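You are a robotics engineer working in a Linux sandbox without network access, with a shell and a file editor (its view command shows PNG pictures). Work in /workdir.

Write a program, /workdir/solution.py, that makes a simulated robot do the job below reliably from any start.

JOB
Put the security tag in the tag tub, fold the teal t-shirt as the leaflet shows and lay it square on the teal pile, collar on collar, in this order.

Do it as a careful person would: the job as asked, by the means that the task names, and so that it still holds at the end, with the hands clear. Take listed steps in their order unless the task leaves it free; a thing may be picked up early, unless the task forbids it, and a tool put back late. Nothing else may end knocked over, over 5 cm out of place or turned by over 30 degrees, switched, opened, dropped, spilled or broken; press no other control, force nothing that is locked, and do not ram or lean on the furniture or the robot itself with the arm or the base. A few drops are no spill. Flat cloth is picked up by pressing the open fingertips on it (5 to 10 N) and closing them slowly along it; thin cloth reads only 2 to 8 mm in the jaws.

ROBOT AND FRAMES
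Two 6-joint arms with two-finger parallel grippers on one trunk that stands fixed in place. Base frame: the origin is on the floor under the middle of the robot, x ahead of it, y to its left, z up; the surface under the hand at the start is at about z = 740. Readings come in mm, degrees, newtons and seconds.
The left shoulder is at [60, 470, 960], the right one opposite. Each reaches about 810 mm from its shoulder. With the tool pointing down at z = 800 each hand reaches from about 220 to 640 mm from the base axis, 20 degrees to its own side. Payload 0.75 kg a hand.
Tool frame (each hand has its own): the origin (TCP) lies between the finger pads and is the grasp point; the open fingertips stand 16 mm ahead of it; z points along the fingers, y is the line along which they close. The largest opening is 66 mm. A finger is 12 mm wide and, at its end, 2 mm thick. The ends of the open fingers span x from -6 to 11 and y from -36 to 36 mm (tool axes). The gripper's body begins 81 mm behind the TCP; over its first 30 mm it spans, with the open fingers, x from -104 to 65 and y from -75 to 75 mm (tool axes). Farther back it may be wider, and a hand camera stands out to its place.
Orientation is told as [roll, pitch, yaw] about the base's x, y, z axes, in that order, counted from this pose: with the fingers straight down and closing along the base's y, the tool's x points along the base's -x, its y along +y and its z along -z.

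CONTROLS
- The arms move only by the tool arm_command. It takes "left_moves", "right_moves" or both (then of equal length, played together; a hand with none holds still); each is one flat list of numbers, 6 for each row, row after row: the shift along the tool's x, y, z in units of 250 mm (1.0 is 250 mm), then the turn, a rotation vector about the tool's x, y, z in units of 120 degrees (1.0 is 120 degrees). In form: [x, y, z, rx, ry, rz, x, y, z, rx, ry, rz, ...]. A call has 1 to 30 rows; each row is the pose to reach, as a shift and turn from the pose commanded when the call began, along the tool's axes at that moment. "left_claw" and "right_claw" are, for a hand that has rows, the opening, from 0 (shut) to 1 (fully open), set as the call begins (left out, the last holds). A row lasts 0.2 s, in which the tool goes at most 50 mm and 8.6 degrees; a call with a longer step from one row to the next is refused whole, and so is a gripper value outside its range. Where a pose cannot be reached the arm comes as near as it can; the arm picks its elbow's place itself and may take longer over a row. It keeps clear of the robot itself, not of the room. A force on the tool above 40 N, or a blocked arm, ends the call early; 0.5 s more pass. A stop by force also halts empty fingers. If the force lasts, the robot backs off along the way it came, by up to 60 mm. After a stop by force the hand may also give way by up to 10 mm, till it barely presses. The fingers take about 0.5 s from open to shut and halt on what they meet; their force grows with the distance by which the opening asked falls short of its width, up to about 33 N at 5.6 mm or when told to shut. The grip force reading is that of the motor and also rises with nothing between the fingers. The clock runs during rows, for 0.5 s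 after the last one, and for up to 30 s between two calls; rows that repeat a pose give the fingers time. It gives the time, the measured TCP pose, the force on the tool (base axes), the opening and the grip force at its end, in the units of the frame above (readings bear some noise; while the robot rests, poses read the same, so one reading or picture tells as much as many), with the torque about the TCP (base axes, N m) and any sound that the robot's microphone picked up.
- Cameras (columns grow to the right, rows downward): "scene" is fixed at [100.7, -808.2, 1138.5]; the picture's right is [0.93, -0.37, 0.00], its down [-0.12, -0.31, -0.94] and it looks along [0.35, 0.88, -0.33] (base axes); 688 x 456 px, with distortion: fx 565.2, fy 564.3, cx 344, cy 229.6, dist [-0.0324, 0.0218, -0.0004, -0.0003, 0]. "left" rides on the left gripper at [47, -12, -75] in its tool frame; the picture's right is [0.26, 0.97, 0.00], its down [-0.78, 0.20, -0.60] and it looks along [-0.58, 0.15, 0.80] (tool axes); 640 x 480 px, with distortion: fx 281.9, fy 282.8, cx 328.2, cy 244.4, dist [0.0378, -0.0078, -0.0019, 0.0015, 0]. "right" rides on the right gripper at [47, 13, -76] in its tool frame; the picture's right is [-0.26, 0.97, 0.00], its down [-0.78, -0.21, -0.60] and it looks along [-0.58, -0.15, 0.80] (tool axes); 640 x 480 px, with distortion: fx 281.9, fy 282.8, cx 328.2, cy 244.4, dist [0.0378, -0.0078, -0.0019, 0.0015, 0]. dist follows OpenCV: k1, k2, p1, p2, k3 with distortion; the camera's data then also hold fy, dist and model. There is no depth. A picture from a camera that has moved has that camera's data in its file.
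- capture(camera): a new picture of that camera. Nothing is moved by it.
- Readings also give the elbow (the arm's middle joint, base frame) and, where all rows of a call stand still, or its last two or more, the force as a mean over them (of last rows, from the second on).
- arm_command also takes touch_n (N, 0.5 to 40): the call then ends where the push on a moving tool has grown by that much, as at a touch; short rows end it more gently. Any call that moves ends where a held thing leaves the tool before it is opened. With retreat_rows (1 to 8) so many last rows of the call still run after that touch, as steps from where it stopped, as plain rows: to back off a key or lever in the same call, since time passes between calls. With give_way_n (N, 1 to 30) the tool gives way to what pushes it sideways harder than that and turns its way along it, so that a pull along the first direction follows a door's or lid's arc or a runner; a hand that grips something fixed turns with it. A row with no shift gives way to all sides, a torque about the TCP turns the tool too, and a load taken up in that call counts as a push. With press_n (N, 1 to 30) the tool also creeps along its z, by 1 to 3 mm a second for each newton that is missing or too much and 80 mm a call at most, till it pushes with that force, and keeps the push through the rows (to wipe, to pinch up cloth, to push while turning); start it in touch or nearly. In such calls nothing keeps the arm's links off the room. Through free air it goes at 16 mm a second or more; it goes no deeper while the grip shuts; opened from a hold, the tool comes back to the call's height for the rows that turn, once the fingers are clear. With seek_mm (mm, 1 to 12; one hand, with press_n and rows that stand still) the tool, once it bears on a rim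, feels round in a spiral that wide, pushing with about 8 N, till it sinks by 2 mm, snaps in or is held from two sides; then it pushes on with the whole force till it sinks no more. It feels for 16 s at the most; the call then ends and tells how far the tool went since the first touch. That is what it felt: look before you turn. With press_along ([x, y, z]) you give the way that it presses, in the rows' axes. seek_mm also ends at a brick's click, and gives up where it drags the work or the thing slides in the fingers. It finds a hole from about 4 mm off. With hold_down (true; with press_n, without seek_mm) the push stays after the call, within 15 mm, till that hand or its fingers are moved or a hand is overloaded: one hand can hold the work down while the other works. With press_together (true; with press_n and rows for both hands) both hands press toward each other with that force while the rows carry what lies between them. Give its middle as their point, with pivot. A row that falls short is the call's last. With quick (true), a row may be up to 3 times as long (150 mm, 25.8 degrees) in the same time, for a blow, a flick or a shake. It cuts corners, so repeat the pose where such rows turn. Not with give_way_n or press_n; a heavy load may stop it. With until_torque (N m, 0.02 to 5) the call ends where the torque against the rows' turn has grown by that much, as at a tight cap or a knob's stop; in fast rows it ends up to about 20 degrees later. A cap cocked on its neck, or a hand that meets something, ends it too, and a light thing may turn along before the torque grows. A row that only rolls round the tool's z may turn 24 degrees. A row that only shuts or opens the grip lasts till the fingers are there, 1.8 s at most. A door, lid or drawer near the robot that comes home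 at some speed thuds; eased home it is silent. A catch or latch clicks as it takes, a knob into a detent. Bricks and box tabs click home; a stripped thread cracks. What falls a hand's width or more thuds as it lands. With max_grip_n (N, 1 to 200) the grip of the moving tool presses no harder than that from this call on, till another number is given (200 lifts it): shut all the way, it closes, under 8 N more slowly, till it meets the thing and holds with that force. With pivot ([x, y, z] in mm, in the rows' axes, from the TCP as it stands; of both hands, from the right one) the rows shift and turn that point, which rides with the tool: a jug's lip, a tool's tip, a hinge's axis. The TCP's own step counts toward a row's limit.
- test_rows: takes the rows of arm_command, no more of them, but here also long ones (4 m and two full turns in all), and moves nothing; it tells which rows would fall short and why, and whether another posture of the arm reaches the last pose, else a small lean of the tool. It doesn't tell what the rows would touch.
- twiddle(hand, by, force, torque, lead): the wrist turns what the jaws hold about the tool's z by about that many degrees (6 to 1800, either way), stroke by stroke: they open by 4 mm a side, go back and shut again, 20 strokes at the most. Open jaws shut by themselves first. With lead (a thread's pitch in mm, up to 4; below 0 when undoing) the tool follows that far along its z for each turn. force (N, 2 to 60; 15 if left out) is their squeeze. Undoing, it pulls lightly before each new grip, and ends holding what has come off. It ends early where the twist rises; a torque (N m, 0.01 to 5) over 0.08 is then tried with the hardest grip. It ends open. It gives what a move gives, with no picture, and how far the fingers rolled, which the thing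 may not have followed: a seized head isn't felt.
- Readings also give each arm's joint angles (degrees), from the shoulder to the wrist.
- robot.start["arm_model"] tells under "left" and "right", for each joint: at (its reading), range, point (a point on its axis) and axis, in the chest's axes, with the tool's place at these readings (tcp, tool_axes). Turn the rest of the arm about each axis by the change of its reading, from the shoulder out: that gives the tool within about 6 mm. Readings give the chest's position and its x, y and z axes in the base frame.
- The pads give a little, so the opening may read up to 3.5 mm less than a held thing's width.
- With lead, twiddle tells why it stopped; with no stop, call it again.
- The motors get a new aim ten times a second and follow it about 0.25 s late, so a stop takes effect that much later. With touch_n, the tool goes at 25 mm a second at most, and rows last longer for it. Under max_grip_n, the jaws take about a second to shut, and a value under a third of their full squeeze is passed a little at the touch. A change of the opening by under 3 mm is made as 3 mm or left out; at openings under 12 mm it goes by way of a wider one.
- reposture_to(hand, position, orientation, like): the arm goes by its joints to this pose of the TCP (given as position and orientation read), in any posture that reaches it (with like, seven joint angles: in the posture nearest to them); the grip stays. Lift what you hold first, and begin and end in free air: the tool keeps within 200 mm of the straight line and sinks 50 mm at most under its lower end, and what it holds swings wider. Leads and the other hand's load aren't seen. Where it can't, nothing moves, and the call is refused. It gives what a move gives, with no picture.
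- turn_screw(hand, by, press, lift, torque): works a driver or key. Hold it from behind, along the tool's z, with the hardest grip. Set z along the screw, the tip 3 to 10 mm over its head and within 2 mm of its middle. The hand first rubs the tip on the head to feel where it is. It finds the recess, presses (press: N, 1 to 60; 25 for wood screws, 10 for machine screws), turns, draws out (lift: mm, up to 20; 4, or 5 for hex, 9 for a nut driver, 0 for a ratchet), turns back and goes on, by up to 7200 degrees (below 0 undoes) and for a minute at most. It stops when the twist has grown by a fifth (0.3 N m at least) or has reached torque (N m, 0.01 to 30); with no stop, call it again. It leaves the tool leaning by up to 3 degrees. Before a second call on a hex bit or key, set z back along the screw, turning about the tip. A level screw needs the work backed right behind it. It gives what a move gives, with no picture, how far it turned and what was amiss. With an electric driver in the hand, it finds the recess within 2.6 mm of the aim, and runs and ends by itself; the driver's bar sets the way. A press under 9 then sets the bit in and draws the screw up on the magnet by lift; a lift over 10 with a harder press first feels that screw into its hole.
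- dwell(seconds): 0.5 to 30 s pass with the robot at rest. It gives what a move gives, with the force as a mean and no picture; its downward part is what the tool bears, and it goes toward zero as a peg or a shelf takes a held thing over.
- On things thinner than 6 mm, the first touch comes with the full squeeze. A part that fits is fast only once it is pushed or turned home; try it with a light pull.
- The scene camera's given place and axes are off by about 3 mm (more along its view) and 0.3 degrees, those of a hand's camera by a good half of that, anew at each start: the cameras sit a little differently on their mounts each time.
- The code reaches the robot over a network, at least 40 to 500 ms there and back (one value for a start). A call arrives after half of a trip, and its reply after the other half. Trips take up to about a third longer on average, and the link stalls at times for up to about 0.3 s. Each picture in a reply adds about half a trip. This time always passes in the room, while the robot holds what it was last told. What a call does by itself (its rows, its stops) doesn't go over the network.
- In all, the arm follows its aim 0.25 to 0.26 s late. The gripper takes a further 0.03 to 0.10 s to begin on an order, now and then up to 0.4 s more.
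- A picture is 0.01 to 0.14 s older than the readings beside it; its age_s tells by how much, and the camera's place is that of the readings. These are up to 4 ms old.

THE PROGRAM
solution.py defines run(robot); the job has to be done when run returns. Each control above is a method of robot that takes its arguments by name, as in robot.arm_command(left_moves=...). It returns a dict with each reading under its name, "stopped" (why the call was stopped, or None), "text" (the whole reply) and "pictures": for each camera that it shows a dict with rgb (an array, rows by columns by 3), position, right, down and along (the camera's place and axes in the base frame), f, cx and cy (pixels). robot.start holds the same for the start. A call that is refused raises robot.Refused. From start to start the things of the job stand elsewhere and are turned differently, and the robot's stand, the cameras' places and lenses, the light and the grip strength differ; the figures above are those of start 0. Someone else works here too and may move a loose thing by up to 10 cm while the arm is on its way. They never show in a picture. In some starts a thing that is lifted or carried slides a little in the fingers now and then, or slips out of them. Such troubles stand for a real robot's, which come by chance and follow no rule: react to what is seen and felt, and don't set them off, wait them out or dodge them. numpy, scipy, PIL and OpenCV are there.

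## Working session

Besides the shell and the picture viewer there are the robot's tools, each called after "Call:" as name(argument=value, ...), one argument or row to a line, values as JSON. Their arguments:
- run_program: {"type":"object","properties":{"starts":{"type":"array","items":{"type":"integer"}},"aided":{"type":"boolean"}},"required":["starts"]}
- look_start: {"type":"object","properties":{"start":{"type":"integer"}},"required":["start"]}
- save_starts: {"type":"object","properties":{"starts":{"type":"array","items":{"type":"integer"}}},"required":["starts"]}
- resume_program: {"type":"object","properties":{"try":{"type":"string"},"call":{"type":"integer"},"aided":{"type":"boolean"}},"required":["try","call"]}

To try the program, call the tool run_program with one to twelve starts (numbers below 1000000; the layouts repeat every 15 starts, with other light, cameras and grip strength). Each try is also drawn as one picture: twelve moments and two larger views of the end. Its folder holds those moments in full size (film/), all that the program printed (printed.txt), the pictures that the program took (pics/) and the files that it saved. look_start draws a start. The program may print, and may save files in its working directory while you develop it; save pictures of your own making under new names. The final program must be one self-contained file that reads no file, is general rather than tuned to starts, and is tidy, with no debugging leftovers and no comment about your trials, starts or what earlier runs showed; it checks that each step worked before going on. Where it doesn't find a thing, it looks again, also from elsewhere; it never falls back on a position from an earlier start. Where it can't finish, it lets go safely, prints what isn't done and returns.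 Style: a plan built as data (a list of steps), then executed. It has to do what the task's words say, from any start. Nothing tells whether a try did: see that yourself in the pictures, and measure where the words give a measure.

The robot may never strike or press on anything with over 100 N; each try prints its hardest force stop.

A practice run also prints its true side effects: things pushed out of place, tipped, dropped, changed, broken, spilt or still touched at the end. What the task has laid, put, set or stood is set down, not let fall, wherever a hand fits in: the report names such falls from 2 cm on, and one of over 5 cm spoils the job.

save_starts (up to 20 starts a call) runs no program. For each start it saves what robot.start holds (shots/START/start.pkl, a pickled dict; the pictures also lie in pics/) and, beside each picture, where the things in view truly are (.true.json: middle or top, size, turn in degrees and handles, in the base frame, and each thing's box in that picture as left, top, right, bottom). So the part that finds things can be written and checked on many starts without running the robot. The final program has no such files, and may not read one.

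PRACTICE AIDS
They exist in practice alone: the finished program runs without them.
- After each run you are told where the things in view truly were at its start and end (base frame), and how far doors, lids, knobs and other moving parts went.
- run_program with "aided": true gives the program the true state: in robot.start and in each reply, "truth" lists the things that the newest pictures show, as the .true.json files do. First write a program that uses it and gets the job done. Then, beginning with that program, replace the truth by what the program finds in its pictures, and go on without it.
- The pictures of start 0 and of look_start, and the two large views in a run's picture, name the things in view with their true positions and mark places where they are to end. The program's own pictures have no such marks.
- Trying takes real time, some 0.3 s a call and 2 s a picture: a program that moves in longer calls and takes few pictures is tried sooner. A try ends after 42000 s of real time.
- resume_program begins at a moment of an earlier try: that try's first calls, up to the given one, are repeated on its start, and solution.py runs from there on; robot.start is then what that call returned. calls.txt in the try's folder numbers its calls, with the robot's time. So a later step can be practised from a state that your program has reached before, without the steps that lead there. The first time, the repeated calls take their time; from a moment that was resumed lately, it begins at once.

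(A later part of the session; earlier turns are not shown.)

```bash
cd /workdir/dev && cat p2.py p3.py
```

```text
# ---------------------------------------------------------------- seeing

class View:
    """One picture, sorted into the colours of the table and of the things on it."""

    def __init__(self, picture, mount, arm=None, reading=None):
        self.mount, self.arm = mount, arm
        self.position = np.array(picture["position"], float)
        self.axes = np.array([picture["right"], picture["down"], picture["along"]], float).T
        self.matrix = np.array([[picture["f"], 0, picture["cx"]], [0, picture["fy"], picture["cy"]], [0, 0, 1]])
        self.distortion = np.array(picture["dist"], float)
        self.angles = arm.joints(*arm.read(reading)) if arm else None
        self.found = {}
        image = np.log(cv2.GaussianBlur(picture["rgb"].astype(np.float32), (0, 0), 0.8) + 6)
        red, green, blue = np.moveaxis(image, 2, 0)
        brown = (red - green > 0.08) & (red - green < 0.45) & (green - blue > 0) & (green - blue < 0.45) & (red > 4.5)
        brown &= np.abs(red - 2 * green + blue) < 0.2
        red, green, blue = np.moveaxis(image - (np.median(image[brown], axis=0) if brown.any() else 0), 2, 0)
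        cool, yellow = (green + blue) / 2 - red, green - blue
        self.levels = {"teal": cool, "yellow": yellow, "white": cool}
        masks = {"table": (np.abs(cool) < 0.16) & (np.abs(yellow) < 0.17) & (green > -0.75),
                 "teal": (cool > 0.6) & (yellow < 0) & (yellow > -0.5) & (green > -0.8),
                 "yellow": (yellow > 0.35) & (green - red > -0.15) & (green - red < 0.25) & (green > -0.6),
                 "white": (cool > 0.19) & (cool < 0.6) & (yellow < -0.08) & (green > -0.5),
                 "pale": (cool > 0.15) & (cool < 0.6) & (green > 0.15),
                 "orange": (cool < -0.1) & (red > 0)}
        masks["white"] &= cv2.dilate(masks["teal"].astype(np.uint8), np.ones((5, 5))) == 0  # blurred edges of cloth
        self.masks = {name: cv2.morphologyEx(mask.astype(np.uint8), cv2.MORPH_OPEN, np.ones((3, 3)))
                      for name, mask in masks.items()}

    def frame(self):
        """The camera's place and axes, corrected by the calibration."""
        position, axes = self.position + self.axes @ self.mount[:3], self.axes @ rotation(self.mount[3:])
        if self.arm is None:
            return position, axes
        (read, read_axes), (true, true_axes) = self.arm.pose(self.angles), self.arm.pose(self.angles + self.arm.offsets)
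        turn = true_axes @ read_axes.T
        return true + turn @ (position - read), turn @ axes

    def sample(self, name, points):
        """A colour's mask at points of the room; 0 outside the picture."""
        position, axes = self.frame()
        x, y, z = np.moveaxis((points - position) @ axes, -1, 0)
        x, y = x / np.maximum(z, 1), y / np.maximum(z, 1)
        square = np.minimum(x * x + y * y, 3)
        k1, k2, p1, p2, _ = self.distortion
        scale = 1 + k1 * square + k2 * square ** 2
        column = self.matrix[0, 0] * (x * scale + 2 * p1 * x * y + p2 * (square + 2 * x * x)) + self.matrix[0, 2]
        row = self.matrix[1, 1] * (y * scale + 2 * p2 * x * y + p1 * (square + 2 * y * y)) + self.matrix[1, 2]
        return pick(self.masks[name], np.stack([column, row], -1)).astype(np.float32)

    def edges(self, colour):
        """Where a colour borders on what it lies on: rays (x/z, y/z) and outward directions."""
        if colour not in self.found:
            mask, level = self.masks[colour], self.levels[colour]
            contours = cv2.findContours(mask, cv2.RETR_LIST, cv2.CHAIN_APPROX_NONE)[0]
            spots = np.vstack([c[::4, 0] for c in contours if len(c) > 16] + [[[0, 0]]])
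            soft = cv2.GaussianBlur(mask.astype(np.float32), (0, 0), 2.0)
            outward = -np.stack([cv2.Sobel(soft, cv2.CV_32F, *d)[spots[:, 1], spots[:, 0]] for d in ((1, 0), (0, 1))], 1)
            outward /= np.linalg.norm(outward, axis=1, keepdims=True) + 1e-9
            across = spots[:, None] + outward[:, None] * np.arange(-2.5, 6.6, 0.5)[:, None]
            ground = self.masks["table"] | self.masks["teal"] & ~mask
            clean = (pick(mask, across[:, :1]) * pick(ground, across[:, -3:])).all(axis=1)
            profile = pick(np.exp(-level), across, cv2.INTER_LINEAR)
            inside = np.clip((profile - profile[:, -1:]) / (profile[:, :1] - profile[:, -1:] + 1e-6), 0, 1)
            pixels = spots + outward * (inside.sum(axis=1, keepdims=True) / 2 - 2.75)
            rays = cv2.undistortPoints(pixels[:, None], self.matrix, self.distortion)[:, 0]
            self.found[colour] = rays[clean], outward[clean]
        return self.found[colour]


def pick(image, pixels, mode=cv2.INTER_NEAREST):
    pixels = np.clip(pixels, -9, 9999).astype(np.float32)
    return cv2.remap(image, pixels[..., 0], pixels[..., 1], mode)


class Shape:
    """A thing's model: flat outline or convex solid, at a pose that the pictures refine."""

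    def __init__(self, colour, points, pose, solid=True, play=()):
        """play: (shifts of the points for one unit, likely units) for each way the shape may vary."""
        self.colour, self.base, self.solid = colour, np.array(points, float), solid
        self.modes = np.array([mode for mode, _ in play]).reshape(len(play), *self.base.shape)
        self.values = np.r_[pose, np.zeros(len(play))]
        self.spread = np.r_[60.0, 60.0, 25.0, [spread for _, spread in play]]
        self.support = 0.0

    @property
    def pose(self):
        return self.values[:3]

    def own_points(self):
        return self.base + np.tensordot(self.values[3:], self.modes, 1)

    def points(self):
        return placed(self.own_points(), self.pose)

    def match(self, view, limit):
        """Pairs a view's edges with sides of the silhouette: rays, ends of the sides, and noise."""
        position, axes = view.frame()
        seen = (self.points() - position) @ axes
        ahead = np.flatnonzero(seen[:, 2] > 15)
        flat = seen[:, :2] / np.maximum(seen[:, 2:], 15)
        if self.solid and len(ahead) > 2:
            first = ahead[cv2.convexHull(flat[ahead].astype(np.float32), clockwise=True, returnPoints=False).ravel()]
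            second = np.roll(first, -1)
        else:
            first = ahead[np.isin((ahead + 1) % len(seen), ahead)]
            second = (first + 1) % len(seen)
        rays, outward = view.edges(self.colour)
        if not len(first) or not len(rays):
            return rays[:0], first[:0], second[:0], np.zeros(0)
        side = flat[second] - flat[first]
        length = np.linalg.norm(side, axis=1) + 1e-9
        to = rays[:, None] - flat[first]
        share = np.clip((to * side).sum(axis=2) / length ** 2, 0, 1)
        depth = 1 / ((1 - share) / seen[first, 2] + share / seen[second, 2])
        gap = np.linalg.norm(to - share[..., None] * side, axis=2) * depth
        gap[outward @ (side[:, ::-1] * [-1, 1]).T < 0.7 * length] = np.inf
        index, nearest = np.arange(len(rays)), gap.argmin(axis=1)
        keep = gap[index, nearest] < limit
        noise = np.hypot(0.7 / view.matrix[0, 0], 1.5 / depth[index, nearest])
        return rays[keep], first[nearest][keep], second[nearest][keep], noise[keep]


def fit(shapes, views, calibration=(), limits=(45, 30, 20, 12, 8, 6, 5)):
    """Fits shapes, and the given calibration values, to the edges in the views.

    calibration lists (array, inverse covariance about zero); the arrays are changed in place.
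    """
    blocks = [(shape.values, np.diag(shape.spread ** -2)) for shape in shapes] + list(calibration)
    prior = block_diag(*[matrix for _, matrix in blocks])
    expected = np.concatenate([np.r_[shape.pose, np.zeros(len(shape.modes))] for shape in shapes]
                              + [np.zeros(len(array)) for array, _ in calibration])

    def errors(pairs):
        frames = {view: view.frame() for view in views}
        points = {shape: shape.points() for shape in shapes}
        found = []
        for (shape, view), (rays, first, second, noise) in pairs.items():
            seen = (points[shape] - frames[view][0]) @ frames[view][1]
            plane = np.cross(seen[first], seen[second])
            found.append(((plane[:, :2] * rays).sum(axis=1) + plane[:, 2]) / np.hypot(*plane[:, :2].T) / noise)
        return np.concatenate(found)

    for limit in limits:
        pairs = {(shape, view): shape.match(view, limit) for shape in shapes for view in views}
        error, slopes = errors(pairs), []
        for array, _ in blocks:
            for k in range(len(array)):
                array[k] += 0.01
                slopes.append((errors(pairs) - error) / 0.01)
                array[k] -= 0.01
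        slopes, now, change = np.array(slopes).T, np.concatenate([a for a, _ in blocks]), np.zeros(len(prior))
        for _ in range(4):
            weighted = slopes.T * 0.15 / ((limit / 5) ** 2 + (error + slopes @ change) ** 2)
            change = np.linalg.solve(weighted @ slopes + prior, prior @ (expected - now) - weighted @ error)
        for array, _ in blocks:
            array += change[:len(array)]
            change = change[len(array):]
    for shape in shapes:
        shape.support = sum(len(shape.match(view, limits[-1])[0]) for view in views)


CELL = 4.0
MAP_CORNER = np.array([120.0, -760.0])
MAP = np.stack(np.meshgrid(np.arange(120, 860, CELL), np.arange(-760, 760, CELL)), -1)


def sightings(views, colours, z, cells=MAP):
    """A map of the table at height z: how many of the views show one of the colours."""
    points = np.dstack([cells, np.full(cells.shape[:2], z)])
    return sum((view.sample(colour, points) for view in views for colour in colours), np.zeros(cells.shape[:2]))


def evidence(views, colour, z):
    """A map that is near 1 where the views show a colour, and near -1 where they show something else."""
    present, absent = sightings(views, [colour], z), sightings(views, {"table", "teal", "yellow"} - {colour}, z)
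    return (present - absent) / (present + absent + 0.5)


def closed(chart, gap):
    """The cells of a map that are set, with gaps narrower than so many cells filled in."""
    return cv2.morphologyEx((chart > 0).astype(np.uint8), cv2.MORPH_CLOSE, np.ones((gap, gap)))


def clearance(chart):
    """How far each cell of a map is from the nearest one that is not set, in mm."""
    return cv2.distanceTransform(chart.astype(np.uint8), cv2.DIST_L2, 5) * CELL


def footprint(points, margin=0.0, corner=MAP_CORNER, size=MAP.shape[:2], solid=False):
    """The cells of a map that an outline covers."""
    cells = np.zeros(size, np.uint8)
    outline = np.round((np.asarray(points)[:, :2] - corner) / CELL * 16).astype(np.int32)
    outline = cv2.convexHull(outline) if solid else outline
    cv2.fillPoly(cells, [outline], 1, shift=4)
    if margin:
        cv2.polylines(cells, [outline], True, 1, int(2 * margin / CELL), shift=4)
    return cells.astype(np.float32)


def search(chart, points, turns, solid, where):
    """The pose at which an outline best fits a map, and how well the part in view fits: 1 at best."""
    half = int(distance(points, (0, 0)).max() / CELL) + 9

    def mean(image, cells):
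        return cv2.filter2D(image, -1, cells / cells.sum(), borderType=cv2.BORDER_CONSTANT)

    best = -np.inf, None, None, None
    for turn in turns:
        inner, near, outer = (footprint(placed(points, [0, 0, turn]), margin, -half * CELL, (2 * half + 1,) * 2, solid)
                              for margin in (0, 10, 26))
        inside, around = mean(chart, inner), -mean(chart, outer - near)
        _, score, _, (column, row) = cv2.minMaxLoc(where * (inside + around + np.minimum(inside, around)))
        if score > best[0]:
            best = score, (row, column), turn, (inner, outer - near)
    _, spot, turn, parts = best
    quality = [sign * mean(chart, part)[spot] / (mean(np.abs(chart), part)[spot] + 0.03)
               for sign, part in zip((1, -1), parts)]
    return np.r_[MAP[spot], turn], min(quality)


def rounded_box(length, width, radius, levels):
    """Points on a box with round corners; levels lists (z, inset)."""
    return np.array([[*(np.sign(heading(corner + 45)) * (np.array([length, width]) / 2 - radius - inset)
                        + radius * heading(corner + turn)), z]
                     for z, inset in levels for corner in (0, 90, 180, 270) for turn in (0, 45, 90)])


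def find(views, colour, points, z, turns, mask=1.0, where=1.0, solid=True, least=0.5):
    """The shape of a thing that the views show, or None. Maps tell what counts (mask) and where its middle may be."""
    pose, quality = search(evidence(views, colour, z) * mask, points, turns, solid, where)
    note('   find', colour, len(points), pose, round(quality, 2))  #DEV
    return Shape(colour, points, pose, solid) if quality > least else None


def area(views, colour, points):
    """How much of a colour the best of the views shows inside a flat outline, in square mm."""
    return max((sightings([view], [colour], points[0, 2]) * footprint(points)).sum() for view in views) * CELL ** 2


FINE_MAP = np.stack(np.meshgrid(np.arange(140, 780, CELL / 2), np.arange(-640, 700, CELL / 2)), -1)


def silhouette(views, z, other=None):
    """The outline of the largest teal patch at height z, leaving out what another shape covers."""
    votes = -sightings(views, ["table"], z, FINE_MAP)
    for view in views:
        teal = sightings([view], ["teal"], z, FINE_MAP)
        if other is not None:
            eye, corners = view.frame()[0], other.points()
            shadow = eye[:2] + (corners[:, :2] - eye[:2]) * (eye[2] - z) / (eye[2] - corners[:, 2:])
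            teal *= 1 - footprint((shadow - FINE_MAP[0, 0]) * 2, 24, 0, FINE_MAP.shape[:2], True)
        votes += teal
    cells = closed(cv2.GaussianBlur(votes, (0, 0), 1.0) - 0.3, 5)
    contours = cv2.findContours(cells, cv2.RETR_EXTERNAL, cv2.CHAIN_APPROX_NONE)[0]
    require(contours, "the shirt is not in view")
    return FINE_MAP[0, 0] + CELL / 2 * max(contours, key=cv2.contourArea)[:, 0]


def farthest(points, direction):
    reach = points @ heading(direction)
    return points[reach > reach.max() - 2].mean(axis=0)


def extent(points, axis, sign, low, high):
    """How far an outline reaches one way along an axis, between two values of the other axis."""
    lanes = [sign * points[np.abs(points[:, 1 - axis] - lane) <= 2, axis] for lane in np.arange(low, high, 4.0)]
    ends = [lane.max() for lane in lanes if len(lane)]
    require(ends, "a part of the shirt is not where it should be")
    return np.median(ends)


def oblong(outline, turn):
    """Pose, length, and widths at the back and the front of a roughly oblong outline."""
    for _ in range(3):
        points = within(outline, [0, 0, turn])
        low, high = np.percentile(points, [3, 97], axis=0)
        middle, half = (low + high) / 2, (high - low) / 2
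        front, back = (extent(points - middle, 0, sign, -0.7 * half[1], 0.7 * half[1]) for sign in (1, -1))
        left, right = np.array([[extent(points - middle, 1, sign, start, start + half[0] / 2)
                                 for start in (-0.8 * half[0], 0.2 * half[0])] for sign in (1, -1)])
        centre = (left - right) / 2
        place = placed(middle + [(front - back) / 2, centre.mean()], [0, 0, turn])
        turn += bearing([half[0], centre[1] - centre[0]])
    return np.r_[place, turn], front + back, left + right


# ---------------------------------------------------------------- the things

# The shirt's own frame: x toward the collar, the origin midway between the tips of the sleeves.
# It comes face up, with the hem thrown slantwise over the chest.
RUMPLED = [(-87, 204, 742), (-73, 167, 742), (-125, 168, 743), (-180, 169, 744), (-248, 213, 746), (-276, 171, 750),
           (-232, 88, 750), (-190, 6, 750), (-146, -80, 750), (-101, -163, 749), (-76, -167, 742), (-87, -204, 742),
           (1, -262, 742), (37, -207, 742), (68, -151, 742), (109, -52, 742), (100, -35, 742), (95, 0, 742),
           (100, 35, 742), (109, 52, 742), (68, 151, 742), (37, 207, 742), (1, 262, 742)]
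RUMPLED_HEM, RUMPLED_TOP, HEM_CORNER = RUMPLED[1:8], RUMPLED[14:], (-248, 213)
# Face down: the side that lies open, and the whole outline with the other side folded in.
OPEN_SIDE = [(100, -35, 742), (95, 0, 742), (100, 35, 742), (109, 52, 742), (68, 151, 742), (37, 207, 742),
             (1, 262, 742), (-87, 204, 742), (-74, 167, 742), (-200, 168, 742), (-335, 168, 742), (-335, 40, 742)]
HALF_FOLDED = OPEN_SIDE + [(-335, -92, 746), (100, -70, 746), (109, -52, 742)]
PILE = np.array([(x, side * y, z) for side in (1, -1) for x, y, z in [
    (-117, 0, 746), (-114, 62, 746), (-106, 83, 746), (20, 91, 746), (90, 93, 746), (112, 53, 746),
    (-111, 0, 795), (-108, 60, 795), (-102, 84, 795), (20, 92, 795), (87, 90, 795), (98, 53, 795)]], float)
PILE_WITH_SHIRT = np.vstack([PILE, rounded_box(220, 186, 12, [(818, 0)])])
PILE_TOP, PILE_LENGTH, PILE_WIDTH = 802.0, 229.0, 189.0
TUB = rounded_box(131, 81, 8, [(741, 3), (780, 0)])
TAG = np.vstack([rounded_box(60, 22, 6, [(741, 0), (750, 0)]),
                 rounded_box(24, 24, 11, [(752, 0), (763, 4)]) + [18, 0, 0]])

Folded = namedtuple("Folded", "pose length widths outline")


class Cell:
    """The robot, and what it knows of the table."""

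    def __init__(self, robot):
        self.robot = robot
        self.hands = Hands(robot)
        self.arms = self.hands.arms
        self.mounts = {camera: np.zeros(6) for camera in (*SIDES, "scene")}
        self.overview = self.take_in(robot.start)  # the views of the whole table
        self.views = []  # the views that the next step goes by
        self.shirt = self.folded = self.pile = self.tub = None
        self.bare_spots = []  # where the tag was sought in vain
        self.home = None  # where the pile belongs, once it has been moved
        self.laid = False  # whether the shirt has been put on the pile
        self.retries = 0  # of the step in hand

    def take_in(self, reply):
        return [View(picture, self.mounts[camera], self.arms.get(camera), self.hands.reading)
                for camera, picture in reply["pictures"].items()]

    def look(self, *cameras):
        return [view for camera in cameras for view in self.take_in(self.robot.capture(camera=camera))]

    def look_from(self, posts):
        self.hands.go(posts, opening=OPENING)
        return self.look(*posts)

    def calibration(self):
        mount = np.diag(np.array([1.5, 1.5, 1.5, 0.15, 0.15, 0.15]) ** -2)
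        return ([(arm.offsets, arm.offsets_prior()) for arm in self.arms.values()]
                + [(values, mount if camera in SIDES else mount / 3) for camera, values in self.mounts.items()])

    def off_pile(self):
        return 1 - footprint(self.pile.points(), 40, solid=True)


LOOKOUTS = [{"left": way((260, 200), 1115, 0), "right": way((260, -260), 1115, 0)},
            {"left": way((400, 330), 1100, -80), "right": way((400, -330), 1100, 80)},
            {"left": way((400, 200), 1080, 40), "right": way((400, -200), 1080, -40)},
            {"left": way((280, 430), 1080, 0, (-12, 0)), "right": way((280, -60), 1080, 0, (-12, 0))}]


def survey(cell):
    for posts in LOOKOUTS[2:] if cell.retries else LOOKOUTS[:2]:
        cell.overview += cell.look_from(posts)


def see_things(cell):
    """Finds shirt, pile and tub, and with them the errors of the arms and cameras."""
    views = cell.overview
    cell.shirt = find(views, "teal", RUMPLED, 744, range(-180, 180, 5), solid=False)
    require(cell.shirt, "the shirt is not to be seen")
    fit([cell.shirt], views, cell.calibration(), (70, 50, 35, 25, 15, 10))
    cell.pile = find(views, "teal", PILE, 780, range(-45, 46, 6), 1 - footprint(cell.shirt.points(), 20))
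    require(cell.pile, "the pile is not to be seen")
    cell.tub = find(views, "yellow", TUB, 760, range(-90, 90, 10))
    require(cell.tub, "the tub is not to be seen")
    fit([cell.shirt, cell.pile, cell.tub], views, cell.calibration(), (25, 15, 10, 7, 5))
    note('   things', cell.shirt.pose, cell.pile.pose, cell.tub.pose)  #DEV
```

```bash
cd /workdir/dev && cat p4.py p5.py p6.py
```

```text
# ---------------------------------------------------------------- the tag

def find_tag(cell, views, where=1.0):
    tabletop = closed(sightings(cell.overview, ["table", "teal"], TABLE), 19)  # the floor is as pale as the tag
    where = where * tabletop * (1 - footprint(cell.pile.points(), solid=True))
    for spot in cell.bare_spots:
        where = where * (distance(MAP, spot) > 30)
    found = find(views, "white", TAG * [0.8, 0.6, 1], 750, range(-90, 90, 15), where=where, least=0.7)
    if found is None:
        return None
    both_ways = [Shape("white", TAG, found.pose + [0, 0, turn]) for turn in (0, 180)]
    for shape in both_ways:
        fit([shape], views, limits=(12, 8, 5, 4, 1.5))
    return max(both_ways, key=lambda shape: shape.support)


def locate_tag(cell):
    """The tag's pose; looks from one place after another till it shows."""
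    tag = None if cell.retries else find_tag(cell, cell.overview)
    views = []
    for first, second in (LOOKOUTS[:2], LOOKOUTS[2:]):
        if tag is None:
            views += cell.look_from(first) + cell.look_from(second)
            tag = find_tag(cell, views)
    require(tag, "the tag is not to be seen")
    return tag.pose


def free_spot(cell):
    """A bare place on the table that both hands reach."""
    room = clearance(evidence(cell.overview, "teal", TABLE + 2) < -0.5)
    for arm in cell.arms.values():
        room[distance(MAP, arm.shoulder) > 580] = 0
    room[MAP[..., 0] < 280] = 0
    return MAP.reshape(-1, 2)[room.argmax()]


def off_trunk(xy, z, yaw):
    """A waypoint that leans enough to keep the gripper's body off the robot's trunk."""
    return way(xy, z, yaw, (-max(0, 280 - xy[0]) / 3, 0))


def take_tag(cell, side, pose):
    """Looks closely at the tag and grips it across; gives the waypoint of the grip."""
    hands = cell.hands
    yaw = wrap(pose[2], -30 if side == "left" else 20, 180)
    hands.go({side: off_trunk(pose, TABLE + 170, yaw)}, {side: off_trunk(pose, TABLE + 90, yaw)}, opening=OPENING)
    views = cell.look(side)
    tag = find_tag(cell, views, footprint([pose, pose], 150))
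    if tag is None:
        cell.bare_spots.append(pose)
        raise Trouble("the tag is no longer where it was")
    on_cloth = area(views, "teal", placed(rounded_box(70, 50, 8, [(745, 0)]), tag.pose)) > 700
    grip = off_trunk(placed([12 if on_cloth else 3, 0], tag.pose), TABLE + (12 if on_cloth else 4),
                     wrap(tag.pose[2], yaw, 180))
    grip[2] += 16 * abs(np.sin(np.radians(grip[4:] @ heading(grip[3] + 90))))
    note('   tag', tag.pose, tag.support, on_cloth, grip)  #DEV
    hands.go({side: raised(grip, 70)}, {side: raised(grip, 35)}, opening=46)
    hands.settle([side])
    hands.go({side: grip}, step=20)
    hands.stay([side], opening=0)
    require(8 < hands.width(side) < 34, "the fingers missed the tag")
    return grip


def set_tag_down(cell, side, goal):
    hands = cell.hands
    hands.settle([side])
    hands.go({side: goal}, step=20)
    hands.stay([side], opening=hands.width(side) + 9)
    hands.go({side: raised(goal, 90)})


def look_at_tub(cell):
    views = cell.look_from({"right": way((max(cell.tub.pose[0] - 30, 250), cell.tub.pose[1]), 960, 0, (-15, 0))})
    tub = find(views, "yellow", TUB, 760, range(-90, 90, 10))
    if tub is None:
        tub = find(cell.look_from(LOOKOUTS[0]) + cell.look("scene"), "yellow", TUB, 760, range(-90, 90, 10))
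    require(tub, "the tub is not to be seen")
    fit([tub], views, limits=(15, 10, 7, 5))
    note('   tub', tub.pose, tub.support)  #DEV
    cell.tub = tub
    return views


def move_tag(cell):
    """Carries the tag low to the tub, by way of a spot on the table if only the left hand reaches it."""
    hands = cell.hands
    pose = locate_tag(cell)
    if distance(pose, cell.arms["right"].shoulder) > 590:
        hands.go({"right": LOOKOUTS[1]["right"]})
        grip = take_tag(cell, "left", pose)
        goal = way(free_spot(cell), grip[2] + 1, 0)
        hands.go({"left": raised(grip, 32)}, {"left": raised(goal, 32)})
        set_tag_down(cell, "left", goal)
        pose = goal[[0, 1, 3]]
    hands.go({"left": LOOKOUTS[1]["left"]})
    look_at_tub(cell)
    grip = take_tag(cell, "right", pose)
    across = wrap(cell.tub.pose[2] + 90, 0, 180)
    goal = off_trunk(cell.tub.pose, grip[2] + 7, across - np.copysign(45, across))
    goal[:3] += goal[4] * np.array([0.25, 0, -0.4])  # leaning fingers need more room at the far rim
    hands.go({"right": raised(grip, 50)}, {"right": raised(goal, 45)})
    set_tag_down(cell, "right", goal)


def see_tag_in_tub(cell):
    views = look_at_tub(cell)
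    floor = placed(rounded_box(112, 62, 8, [(754, 0)]), cell.tub.pose)
    note('   in tub', area(views, "pale", floor), area(views, "white", floor), area(views, "yellow", floor)); tag('tub')  #DEV
    require(area(views, "pale", floor) > 200, "the tag is not in the tub")


# ---------------------------------------------------------------- handling cloth

def level_grip(arm, xy, z, axis, near_yaw=None):
    """A waypoint at which the fingers close along a bearing, with both tips at one height."""
    outward = bearing(xy[:2] - arm.shoulder[:2])
    yaw = wrap(axis - 90, outward if near_yaw is None else near_yaw, 180)
    try:
        point = arm.within_reach(way(xy, z - 14, yaw), wrap(yaw, outward, 180))
    except Trouble:
        point = arm.within_reach(way(xy, z - 14, yaw))
    return raised(point, 14 + 6 * np.sin(np.radians(np.linalg.norm(point[4:]))))


def straddle(arm, edge, inward, opening, near_yaw, outside=7):
    """A grip with one finger on the cloth and the other just outside its edge."""
    return level_grip(arm, edge[:2] + (opening / 2 - outside) * heading(inward), TABLE + 2, inward, near_yaw)


def firm(cell, spots):
    """The aims that press the fingertips on spots with about 10 N; an arm is softer the farther it reaches."""
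    return {side: raised(point, -np.clip(2 + (distance(point, cell.arms[side].shoulder) - 300) / 35, 3, 12))
            for side, point in spots.items()}


def press_on(cell, spots, opening):
    """Sets the open fingers on cloth, and goes deeper with a hand that is not felt to bear on it."""
    hands = cell.hands
    hands.go(above(spots, 65), above(spots, 20), opening=opening)
    hands.settle(spots)
    friction = {side: hands.upward_force(side) for side in spots}
    hands.go(firm(cell, spots), step=12)
    light = {side: point for side, point in spots.items() if hands.upward_force(side) < friction[side] + 3.5}
    for side in light:
        cell.arms[side].trim[2] -= 3.5
    if light:
        hands.go(firm(cell, light), step=12)


def pinch(cell, grips, opening, lift):
    """Pinches cloth up; gives the waypoints at which the fingers began to close."""
    hands = cell.hands
    press_on(cell, grips, opening)
    pressed = {side: cell.arms[side].waypoint(hands.reading) for side in grips}
    peek(cell, 'before', *(grips if K('peek', 0) else ()))  #DEV
    hands.stay(grips, opening=0)
    hands.go(above(grips, lift), step=20)
    require(min(map(hands.width, grips)) > 0.8, "the fingers missed the cloth")
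    return pressed


def drag(cell, spots, start, goal, z, axis, opening, near_yaws):
    """Slides the shirt from one pose to another under open fingers, set on spots of its own frame."""
    def stop(share, yaws):
        pose = start + share * (goal - start)
        return {side: level_grip(cell.arms[side], placed(spot, pose), z, pose[2] + axis, yaws.get(side))
                for side, spot in spots.items()}

    yaws = {side: point[3] for side, point in stop(0.5, near_yaws).items()}
    first, *path = [stop(share, yaws) for share in np.linspace(0, 1, 7)]
    cell.hands.go(above(first, 150))
    press_on(cell, first, opening)
    cell.hands.go(*[firm(cell, spots) for spots in path], step=16)
    cell.hands.go(above(path[-1], 80), step=25)


def stroke_out(cell, strokes, length, opening=20):
    """Lets go of cloth and strokes the pinched part flat; strokes gives each hand's bearing and height."""
    hands = cell.hands
    hands.stay(strokes, opening=opening)
    hands.go(*[{side: np.r_[hands.aim(side)[:2] + far * heading(toward), z + up, hands.aim(side)[3:]]
                for side, (toward, z) in strokes.items()}
               for far, up in ((14, 0), (length, 0), (length + 5, 70))], step=15)


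def gable(start, end):
    """Waypoints that fold cloth over while it hangs straight down from the fingers."""
    points = []
    for share, height in ((0.12, 0.3), (0.44, 0.95), (0.56, 1), (0.9, 0.28)):
        points.append(start + share * (end - start))
        points[-1][2] = max(TABLE + 4 + 0.46 * height * distance(start, end), end[2] + 3 if share > 0.5 else 0)
    return points + [end]


# ---------------------------------------------------------------- folding

IN_FRONT = np.array([385.0, -45.0, -47.0])  # where both hands reach a shoulder and a corner of the hem
SPREAD = np.array([342.0, -10.0, -91.5])  # where the shirt comes to lie face down
COLLAR_X = 328.0  # where its collar then lies best for folding


def find_rumpled(cell, views, turns):
    cell.shirt = find(views, "teal", RUMPLED, 744, turns, cell.off_pile(), solid=False)
    require(cell.shirt, "the shirt is not to be seen")
    fit([cell.shirt], views, limits=(30, 20, 12, 8, 5))
    note('   shirt', cell.shirt.pose, cell.shirt.support)  #DEV


def draw_in(cell):
    views = cell.look_from(LOOKOUTS[0])
    if cell.retries:
        views += cell.look_from(LOOKOUTS[1])
    find_rumpled(cell, views, range(-180, 180, 5))
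    drag(cell, {"right": (-50, -100), "left": (-10, 125)}, cell.shirt.pose, IN_FRONT, TABLE + 5, 0, OPENING, {})


def see_shirt_in_front(cell):
    cell.views = cell.look_from({"left": way((290, 300), 1000, 0), "right": way((440, -70), 1000, 45)})
    tag('ov drag')  #DEV
    find_rumpled(cell, cell.views, range(-90, 0, 5))
    pose = cell.shirt.pose
    require(distance(pose, IN_FRONT) < 45 and abs(pose[2] - IN_FRONT[2]) < 20, "the shirt has not come along")


def spread(cell):
    """Hangs the shirt from one side, lays it out face down toward the robot and folds the held side in."""
    hands, opening = cell.hands, 36 + 4 * cell.retries
    top, hem = (Shape("teal", part, cell.shirt.pose, False) for part in (RUMPLED_TOP, RUMPLED_HEM))
    fit([top], cell.views, limits=(12, 8, 5))
    fit([hem], cell.views, limits=(15, 12, 8, 5))
    seam = np.array([109 - (K('sv', 115) - 52) * 41 / 99, K('sv', 115)])
    corner = placed(HEM_CORNER + 4 * heading(-34), hem.pose)
    grips = {"right": straddle(cell.arms["right"], placed(seam, top.pose), top.pose[2] + 195, opening, 60),
             "left": straddle(cell.arms["left"], corner, min(hem.pose[2] - 100, -140), opening, 125, 5)}
    pinch(cell, grips, opening, 22)
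    shoulder, corner = seam + (opening - 7) * heading(195), np.array([opening - 343.0, 150.0])
    y, (apart, lower) = -14 - shoulder[0], shoulder - corner
    hang, turn = TABLE + 248 + shoulder[1], grips["left"][3] + 88

    def stop(x, z, skew=0):
        return {"right": way((x + skew, y), z, 20), "left": way((x, y + apart), z - lower, -88)}

    hands.go({"right": way((480, -40), 870, 45), "left": way((390, 270), 890, 0.6 * turn - 88)},
             {"right": way((480, -55), 1000, 25), "left": way((460, 285), 1040, 0.2 * turn - 88)},
             stop(500, hang + 25), step=35)
    hands.go(stop(626, hang + 18), step=14, eased=True)
    hands.settle(SIDES)
    hands.stay(SIDES, 5)
    hands.go(stop(622, hang + 8), stop(594, hang - 15), stop(550, hang - 86), stop(485, hang - 116),
             stop(392, 890, 36), stop(358, 880, 37), step=25, eased=True)
    middle = pull_straight(cell)
    hands.go(*[{"right": way((middle["right"] + right, y), z, 20),
                "left": way((middle["left"] + left, y + apart - 1), z - share * lower, -88)}
               for right, left, z, share in ((-62, -72, 800, 1), (K('nsh', -61) - 0.2 * (shoulder[1] + K('nsh', -61)), -74, 774, 0.5), (K('nsh', -61), K('nhem', -60), 760, 0))],
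             step=15)
    stroke_out(cell, {"left": (10, TABLE + 14), "right": (-70, TABLE + 19)}, 44)


def pull_straight(cell):
    """Draws the half laid shirt to its place; gives the x of its middle line abreast of each hand."""
    hands, lying = cell.hands, Shape("teal", OPEN_SIDE[2:], SPREAD, False)
    abreast = {"left": (-290, 0), "right": (45, 0)}
    for pulls_left in (3, 2, 1, 0):
        fit([lying], cell.look("left", "right", "scene"), limits=(45, 30, 20, 12, 8, 5))
        pose = lying.pose if lying.support > 30 else SPREAD
        excess = {side: placed(spot, pose)[0] - placed(spot, SPREAD)[0] for side, spot in abreast.items()}
        note('   lying', lying.pose, lying.support, *excess.values()); tag('laid')  #DEV
        if max(excess.values()) < 6 or not pulls_left:
            return {side: placed(spot, pose)[0] for side, spot in abreast.items()}
        hands.go({side: hands.aim(side) - [np.clip(excess[side], 0, 30), 0, 0, 0, 0, 0] for side in SIDES}, step=12)


def see_half_folded(cell):
    cell.views = cell.look_from({"left": way((270, 270), 1090, 0), "right": way((270, -55), 1090, 0)})
    peek(cell, 'ov half', 'scene')  #DEV
    found = find(cell.views, "teal", HALF_FOLDED, 744, range(-115, -65, 4), cell.off_pile(), solid=False, least=0.74)
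    require(found, "the shirt does not lie spread out")
    cell.shirt = Shape("teal", OPEN_SIDE, found.pose, False)
    fit([cell.shirt], cell.views, limits=(30, 20, 12, 8, 5))


def straighten(cell):
    """Swings the shirt about its hem if the collar lies too near the table's edge, or too far from it."""
    pose = cell.shirt.pose
    askew = COLLAR_X - placed((100, 0), pose)[0]
    note('   askew', askew, pose)  #DEV
    if abs(askew) > 15:
        drag(cell, {"right": (0, 110)}, pose, pose + askew * np.array([0.75, 0, 0.14]), TABLE + 3, 0, OPENING, {})


def fold_far_side(cell):
    """Folds the far side in by its hem and the tip of its sleeve, and that tip back again."""
    hands, pose, opening = cell.hands, cell.shirt.pose, 40 + 4 * cell.retries
    points = within(silhouette(cell.views, TABLE + 5, cell.pile), pose)
    near = np.array([extent(points, 1, -1, *lane) for lane in ((-315, -265), (20, 70))])
    far = np.array([np.clip(K('hemw', 181) - near[0], 80, 100), K('farsh', 82)])
    sleeve = farthest(points, 85) + np.arange(8, 60, 4)[:, None] * heading(-59)
    tip = sleeve[np.argmax(distance(placed(sleeve, pose), cell.arms["right"].shoulder) < 725)]
    corner = farthest(points, 135)
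    edge = np.array([corner[0] + 20, extent(points, 1, 1, corner[0] + 10, corner[0] + 40)])
    note('   half', pose, cell.shirt.support, 'near', near, 'tip', tip, 'corner', corner)  #DEV
    grips = {"right": straddle(cell.arms["right"], placed(tip, pose), pose[2] + 235, opening, 55),
             "left": straddle(cell.arms["left"], placed(edge, pose), pose[2] - 90, opening, -90)}
    pinch(cell, grips, opening, 15)
    pose = pose + np.r_[20 * heading(pose[2] + 85), 0]  # closing fingers draw the whole shirt toward them
    routes = {}
    for side, start, inward, turn in (("right", tip, 235, K('turn', 50)), ("left", edge, -90, 0)):
        u, v = start + (opening - 7) * heading(inward)
        crease, slope = np.interp(u, [-290, 45], far), (far[1] - far[0]) / 335
        mirrored = (u + 2 * (v - crease) * slope, 2 * crease - v + 10)
        routes[side] = gable(grips[side], way(placed(mirrored, pose), TABLE + 22, grips[side][3] + turn))
    hands.follow(routes, step=20)
    back = np.r_[K('back', 72) * heading(pose[2] + K('bdir', 90)), 3, K('bturn', -20), 0, 0]
    hands.go({"right": raised(hands.aim("right") + back / 2, 22)}, {"right": hands.aim("right") + back}, step=20)
    stroke_out(cell, {"left": (pose[2] - 90, TABLE + 16), "right": (pose[2] + 90, TABLE + K("sz", 24))}, 42)


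def see_strip(cell):
    views = cell.look_from({"left": way((280, 270), 1090, 0), "right": way((280, -55), 1090, 0)})
    peek(cell, 'ov strip', 'scene')  #DEV
    outline = silhouette(views, TABLE + 8, cell.pile)
    cell.folded = strip = Folded(*oblong(outline, cell.shirt.pose[2]), outline)
    note('   strip', *strip[:3])  #DEV
    require(380 < strip.length < 460 and np.ptp(within(outline, strip.pose)[:, 1]) < 260,
            "the sides of the shirt are not folded in")


def halve(cell):
    """Lifts the strip by its shoulders and turns the chest over onto the hem, so that it lies face up."""
    hands, (pose, length, widths, outline), opening = cell.hands, cell.folded, K('shoulder', 46) + 4 * cell.retries
    points = within(outline, pose)
    edges = {side: sign * extent(points, 1, sign, length / 2 - 80, length / 2 - 30)
             for side, sign in (("left", -1), ("right", 1))}
    grips = {}
    for side, yaw, lean in (("left", -90, -3), ("right", 90, -15)):
        v = edges[side] - np.copysign(K('vin', 18), edges[side])
        top = extent(points, 0, 1, v - 6, v + 6)
        grips[side] = way(placed((top + K('outside', 4) - opening / 2, v), pose), TABLE + 5, pose[2] + yaw, (lean, 0))
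    hands.go({"left": way((grips["left"][0], 90), 950, -180), "right": way((grips["right"][0], -170), 950, 0)})
    held = {side: within(point, pose) for side, point in pinch(cell, grips, opening, 15).items()}
    middle = (held["left"] + held["right"]) / 2
    note('   held', held, edges)  #DEV

    def stop(ahead, height, slope, aside=0.0):
        """The hands above the strip's line, with the cloth between them at a slope."""
        waypoints = {}
        for side, grip in grips.items():
            u, v = held[side] - middle
            place = middle + [ahead + u * heading(slope)[0], aside + v + np.copysign(K('apart', 2), v)]
            point = np.r_[placed(place, pose), TABLE + height + u * heading(slope)[1], grip[3:]]
            waypoints[side] = cell.arms[side].within_reach(point, -90 if side == "left" else 90)
        return waypoints

    # The strip is drawn along till the right hand can reach over its hem.
    far = max(ahead for ahead in range(0, 200, 4)
              if distance(placed(held["left"] + (ahead, 0), pose), cell.arms["left"].shoulder) < 735)
    hands.go(stop(0.4 * far, 70, 20), stop(far, K('high', 210), 55), step=20, eased=True)
    peek(cell, 'drawn', 'scene')  #DEV
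    hands.go(stop(far - 85, 195, 95), step=18, eased=True)
    points = within(silhouette(cell.look("right"), TABLE + 6, cell.pile), pose)
    peek(cell, 'chest up', 'scene')  #DEV
    hem = -extent(points, 0, -1, edges["right"] - 55, edges["right"] - 15)
    aside = extent(points, 1, 1, hem + 15, hem + 75) - extent(within(outline, pose), 1, 1, -195, -135)
    aside = np.clip(aside, -25, 25) + K('aside', 0)
    end = np.clip(hem - middle[0], far - 315, far - 220) + opening - K('beyond', 62)
    note('   hem', hem, far, hem - middle[0] - far, 'aside', aside, 'end', end)  #DEV
    hands.go(stop(end + 165, 185, 100, 0.6 * aside), stop(end + 70, 95, 150, aside), step=18, eased=True)
    hands.settle(SIDES)
    hands.go(stop(end + 22, 50, 168, aside), stop(end, 28, 180, aside), step=16)
    peek(cell, 'chest down', 'scene')  #DEV
    stroke_out(cell, {"left": (pose[2] + 180, TABLE + K('lz', 25)), "right": (pose[2] + 180, TABLE + K('rz', 32))},
               opening + 5, 22)
    hands.go({"left": hands.aim("left") + [10, 170, 90, 0, 0, 0], "right": way((440, -120), 940, 0, (-14, 0))})


def measure_packet(cell, views):
    """The folded shirt on the table, from its fold to the tips of its collar."""
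    outline = silhouette(views, TABLE + 12, cell.pile)
    pose, _, widths = oblong(outline, wrap(cell.folded.pose[2], 60, 180))
    points = within(outline, pose)
    front = np.mean([extent(points, 0, 1, *lane) for lane in ((-72, -44), (44, 72))])
    back = extent(points, 0, -1, -60, 60)
    pose[:2] = placed(((front - back) / 2, 0), pose)
    cell.folded = Folded(pose, front + back, widths, outline)
    note('   packet', *cell.folded[:3], area(views, "orange", placed(rounded_box(140, 100, 8, [(765, 0)]), pose)))  #DEV
    require(180 < front + back < 280 and 140 < widths.mean() < 240, "the folded shirt has not the right size")


def see_packet(cell):
    cell.views = cell.look_from({"left": way((280, 130), 1090, 0), "right": way((280, -200), 1090, 0)})
    peek(cell, 'ov packet', 'scene')  #DEV
    measure_packet(cell, cell.views)
```

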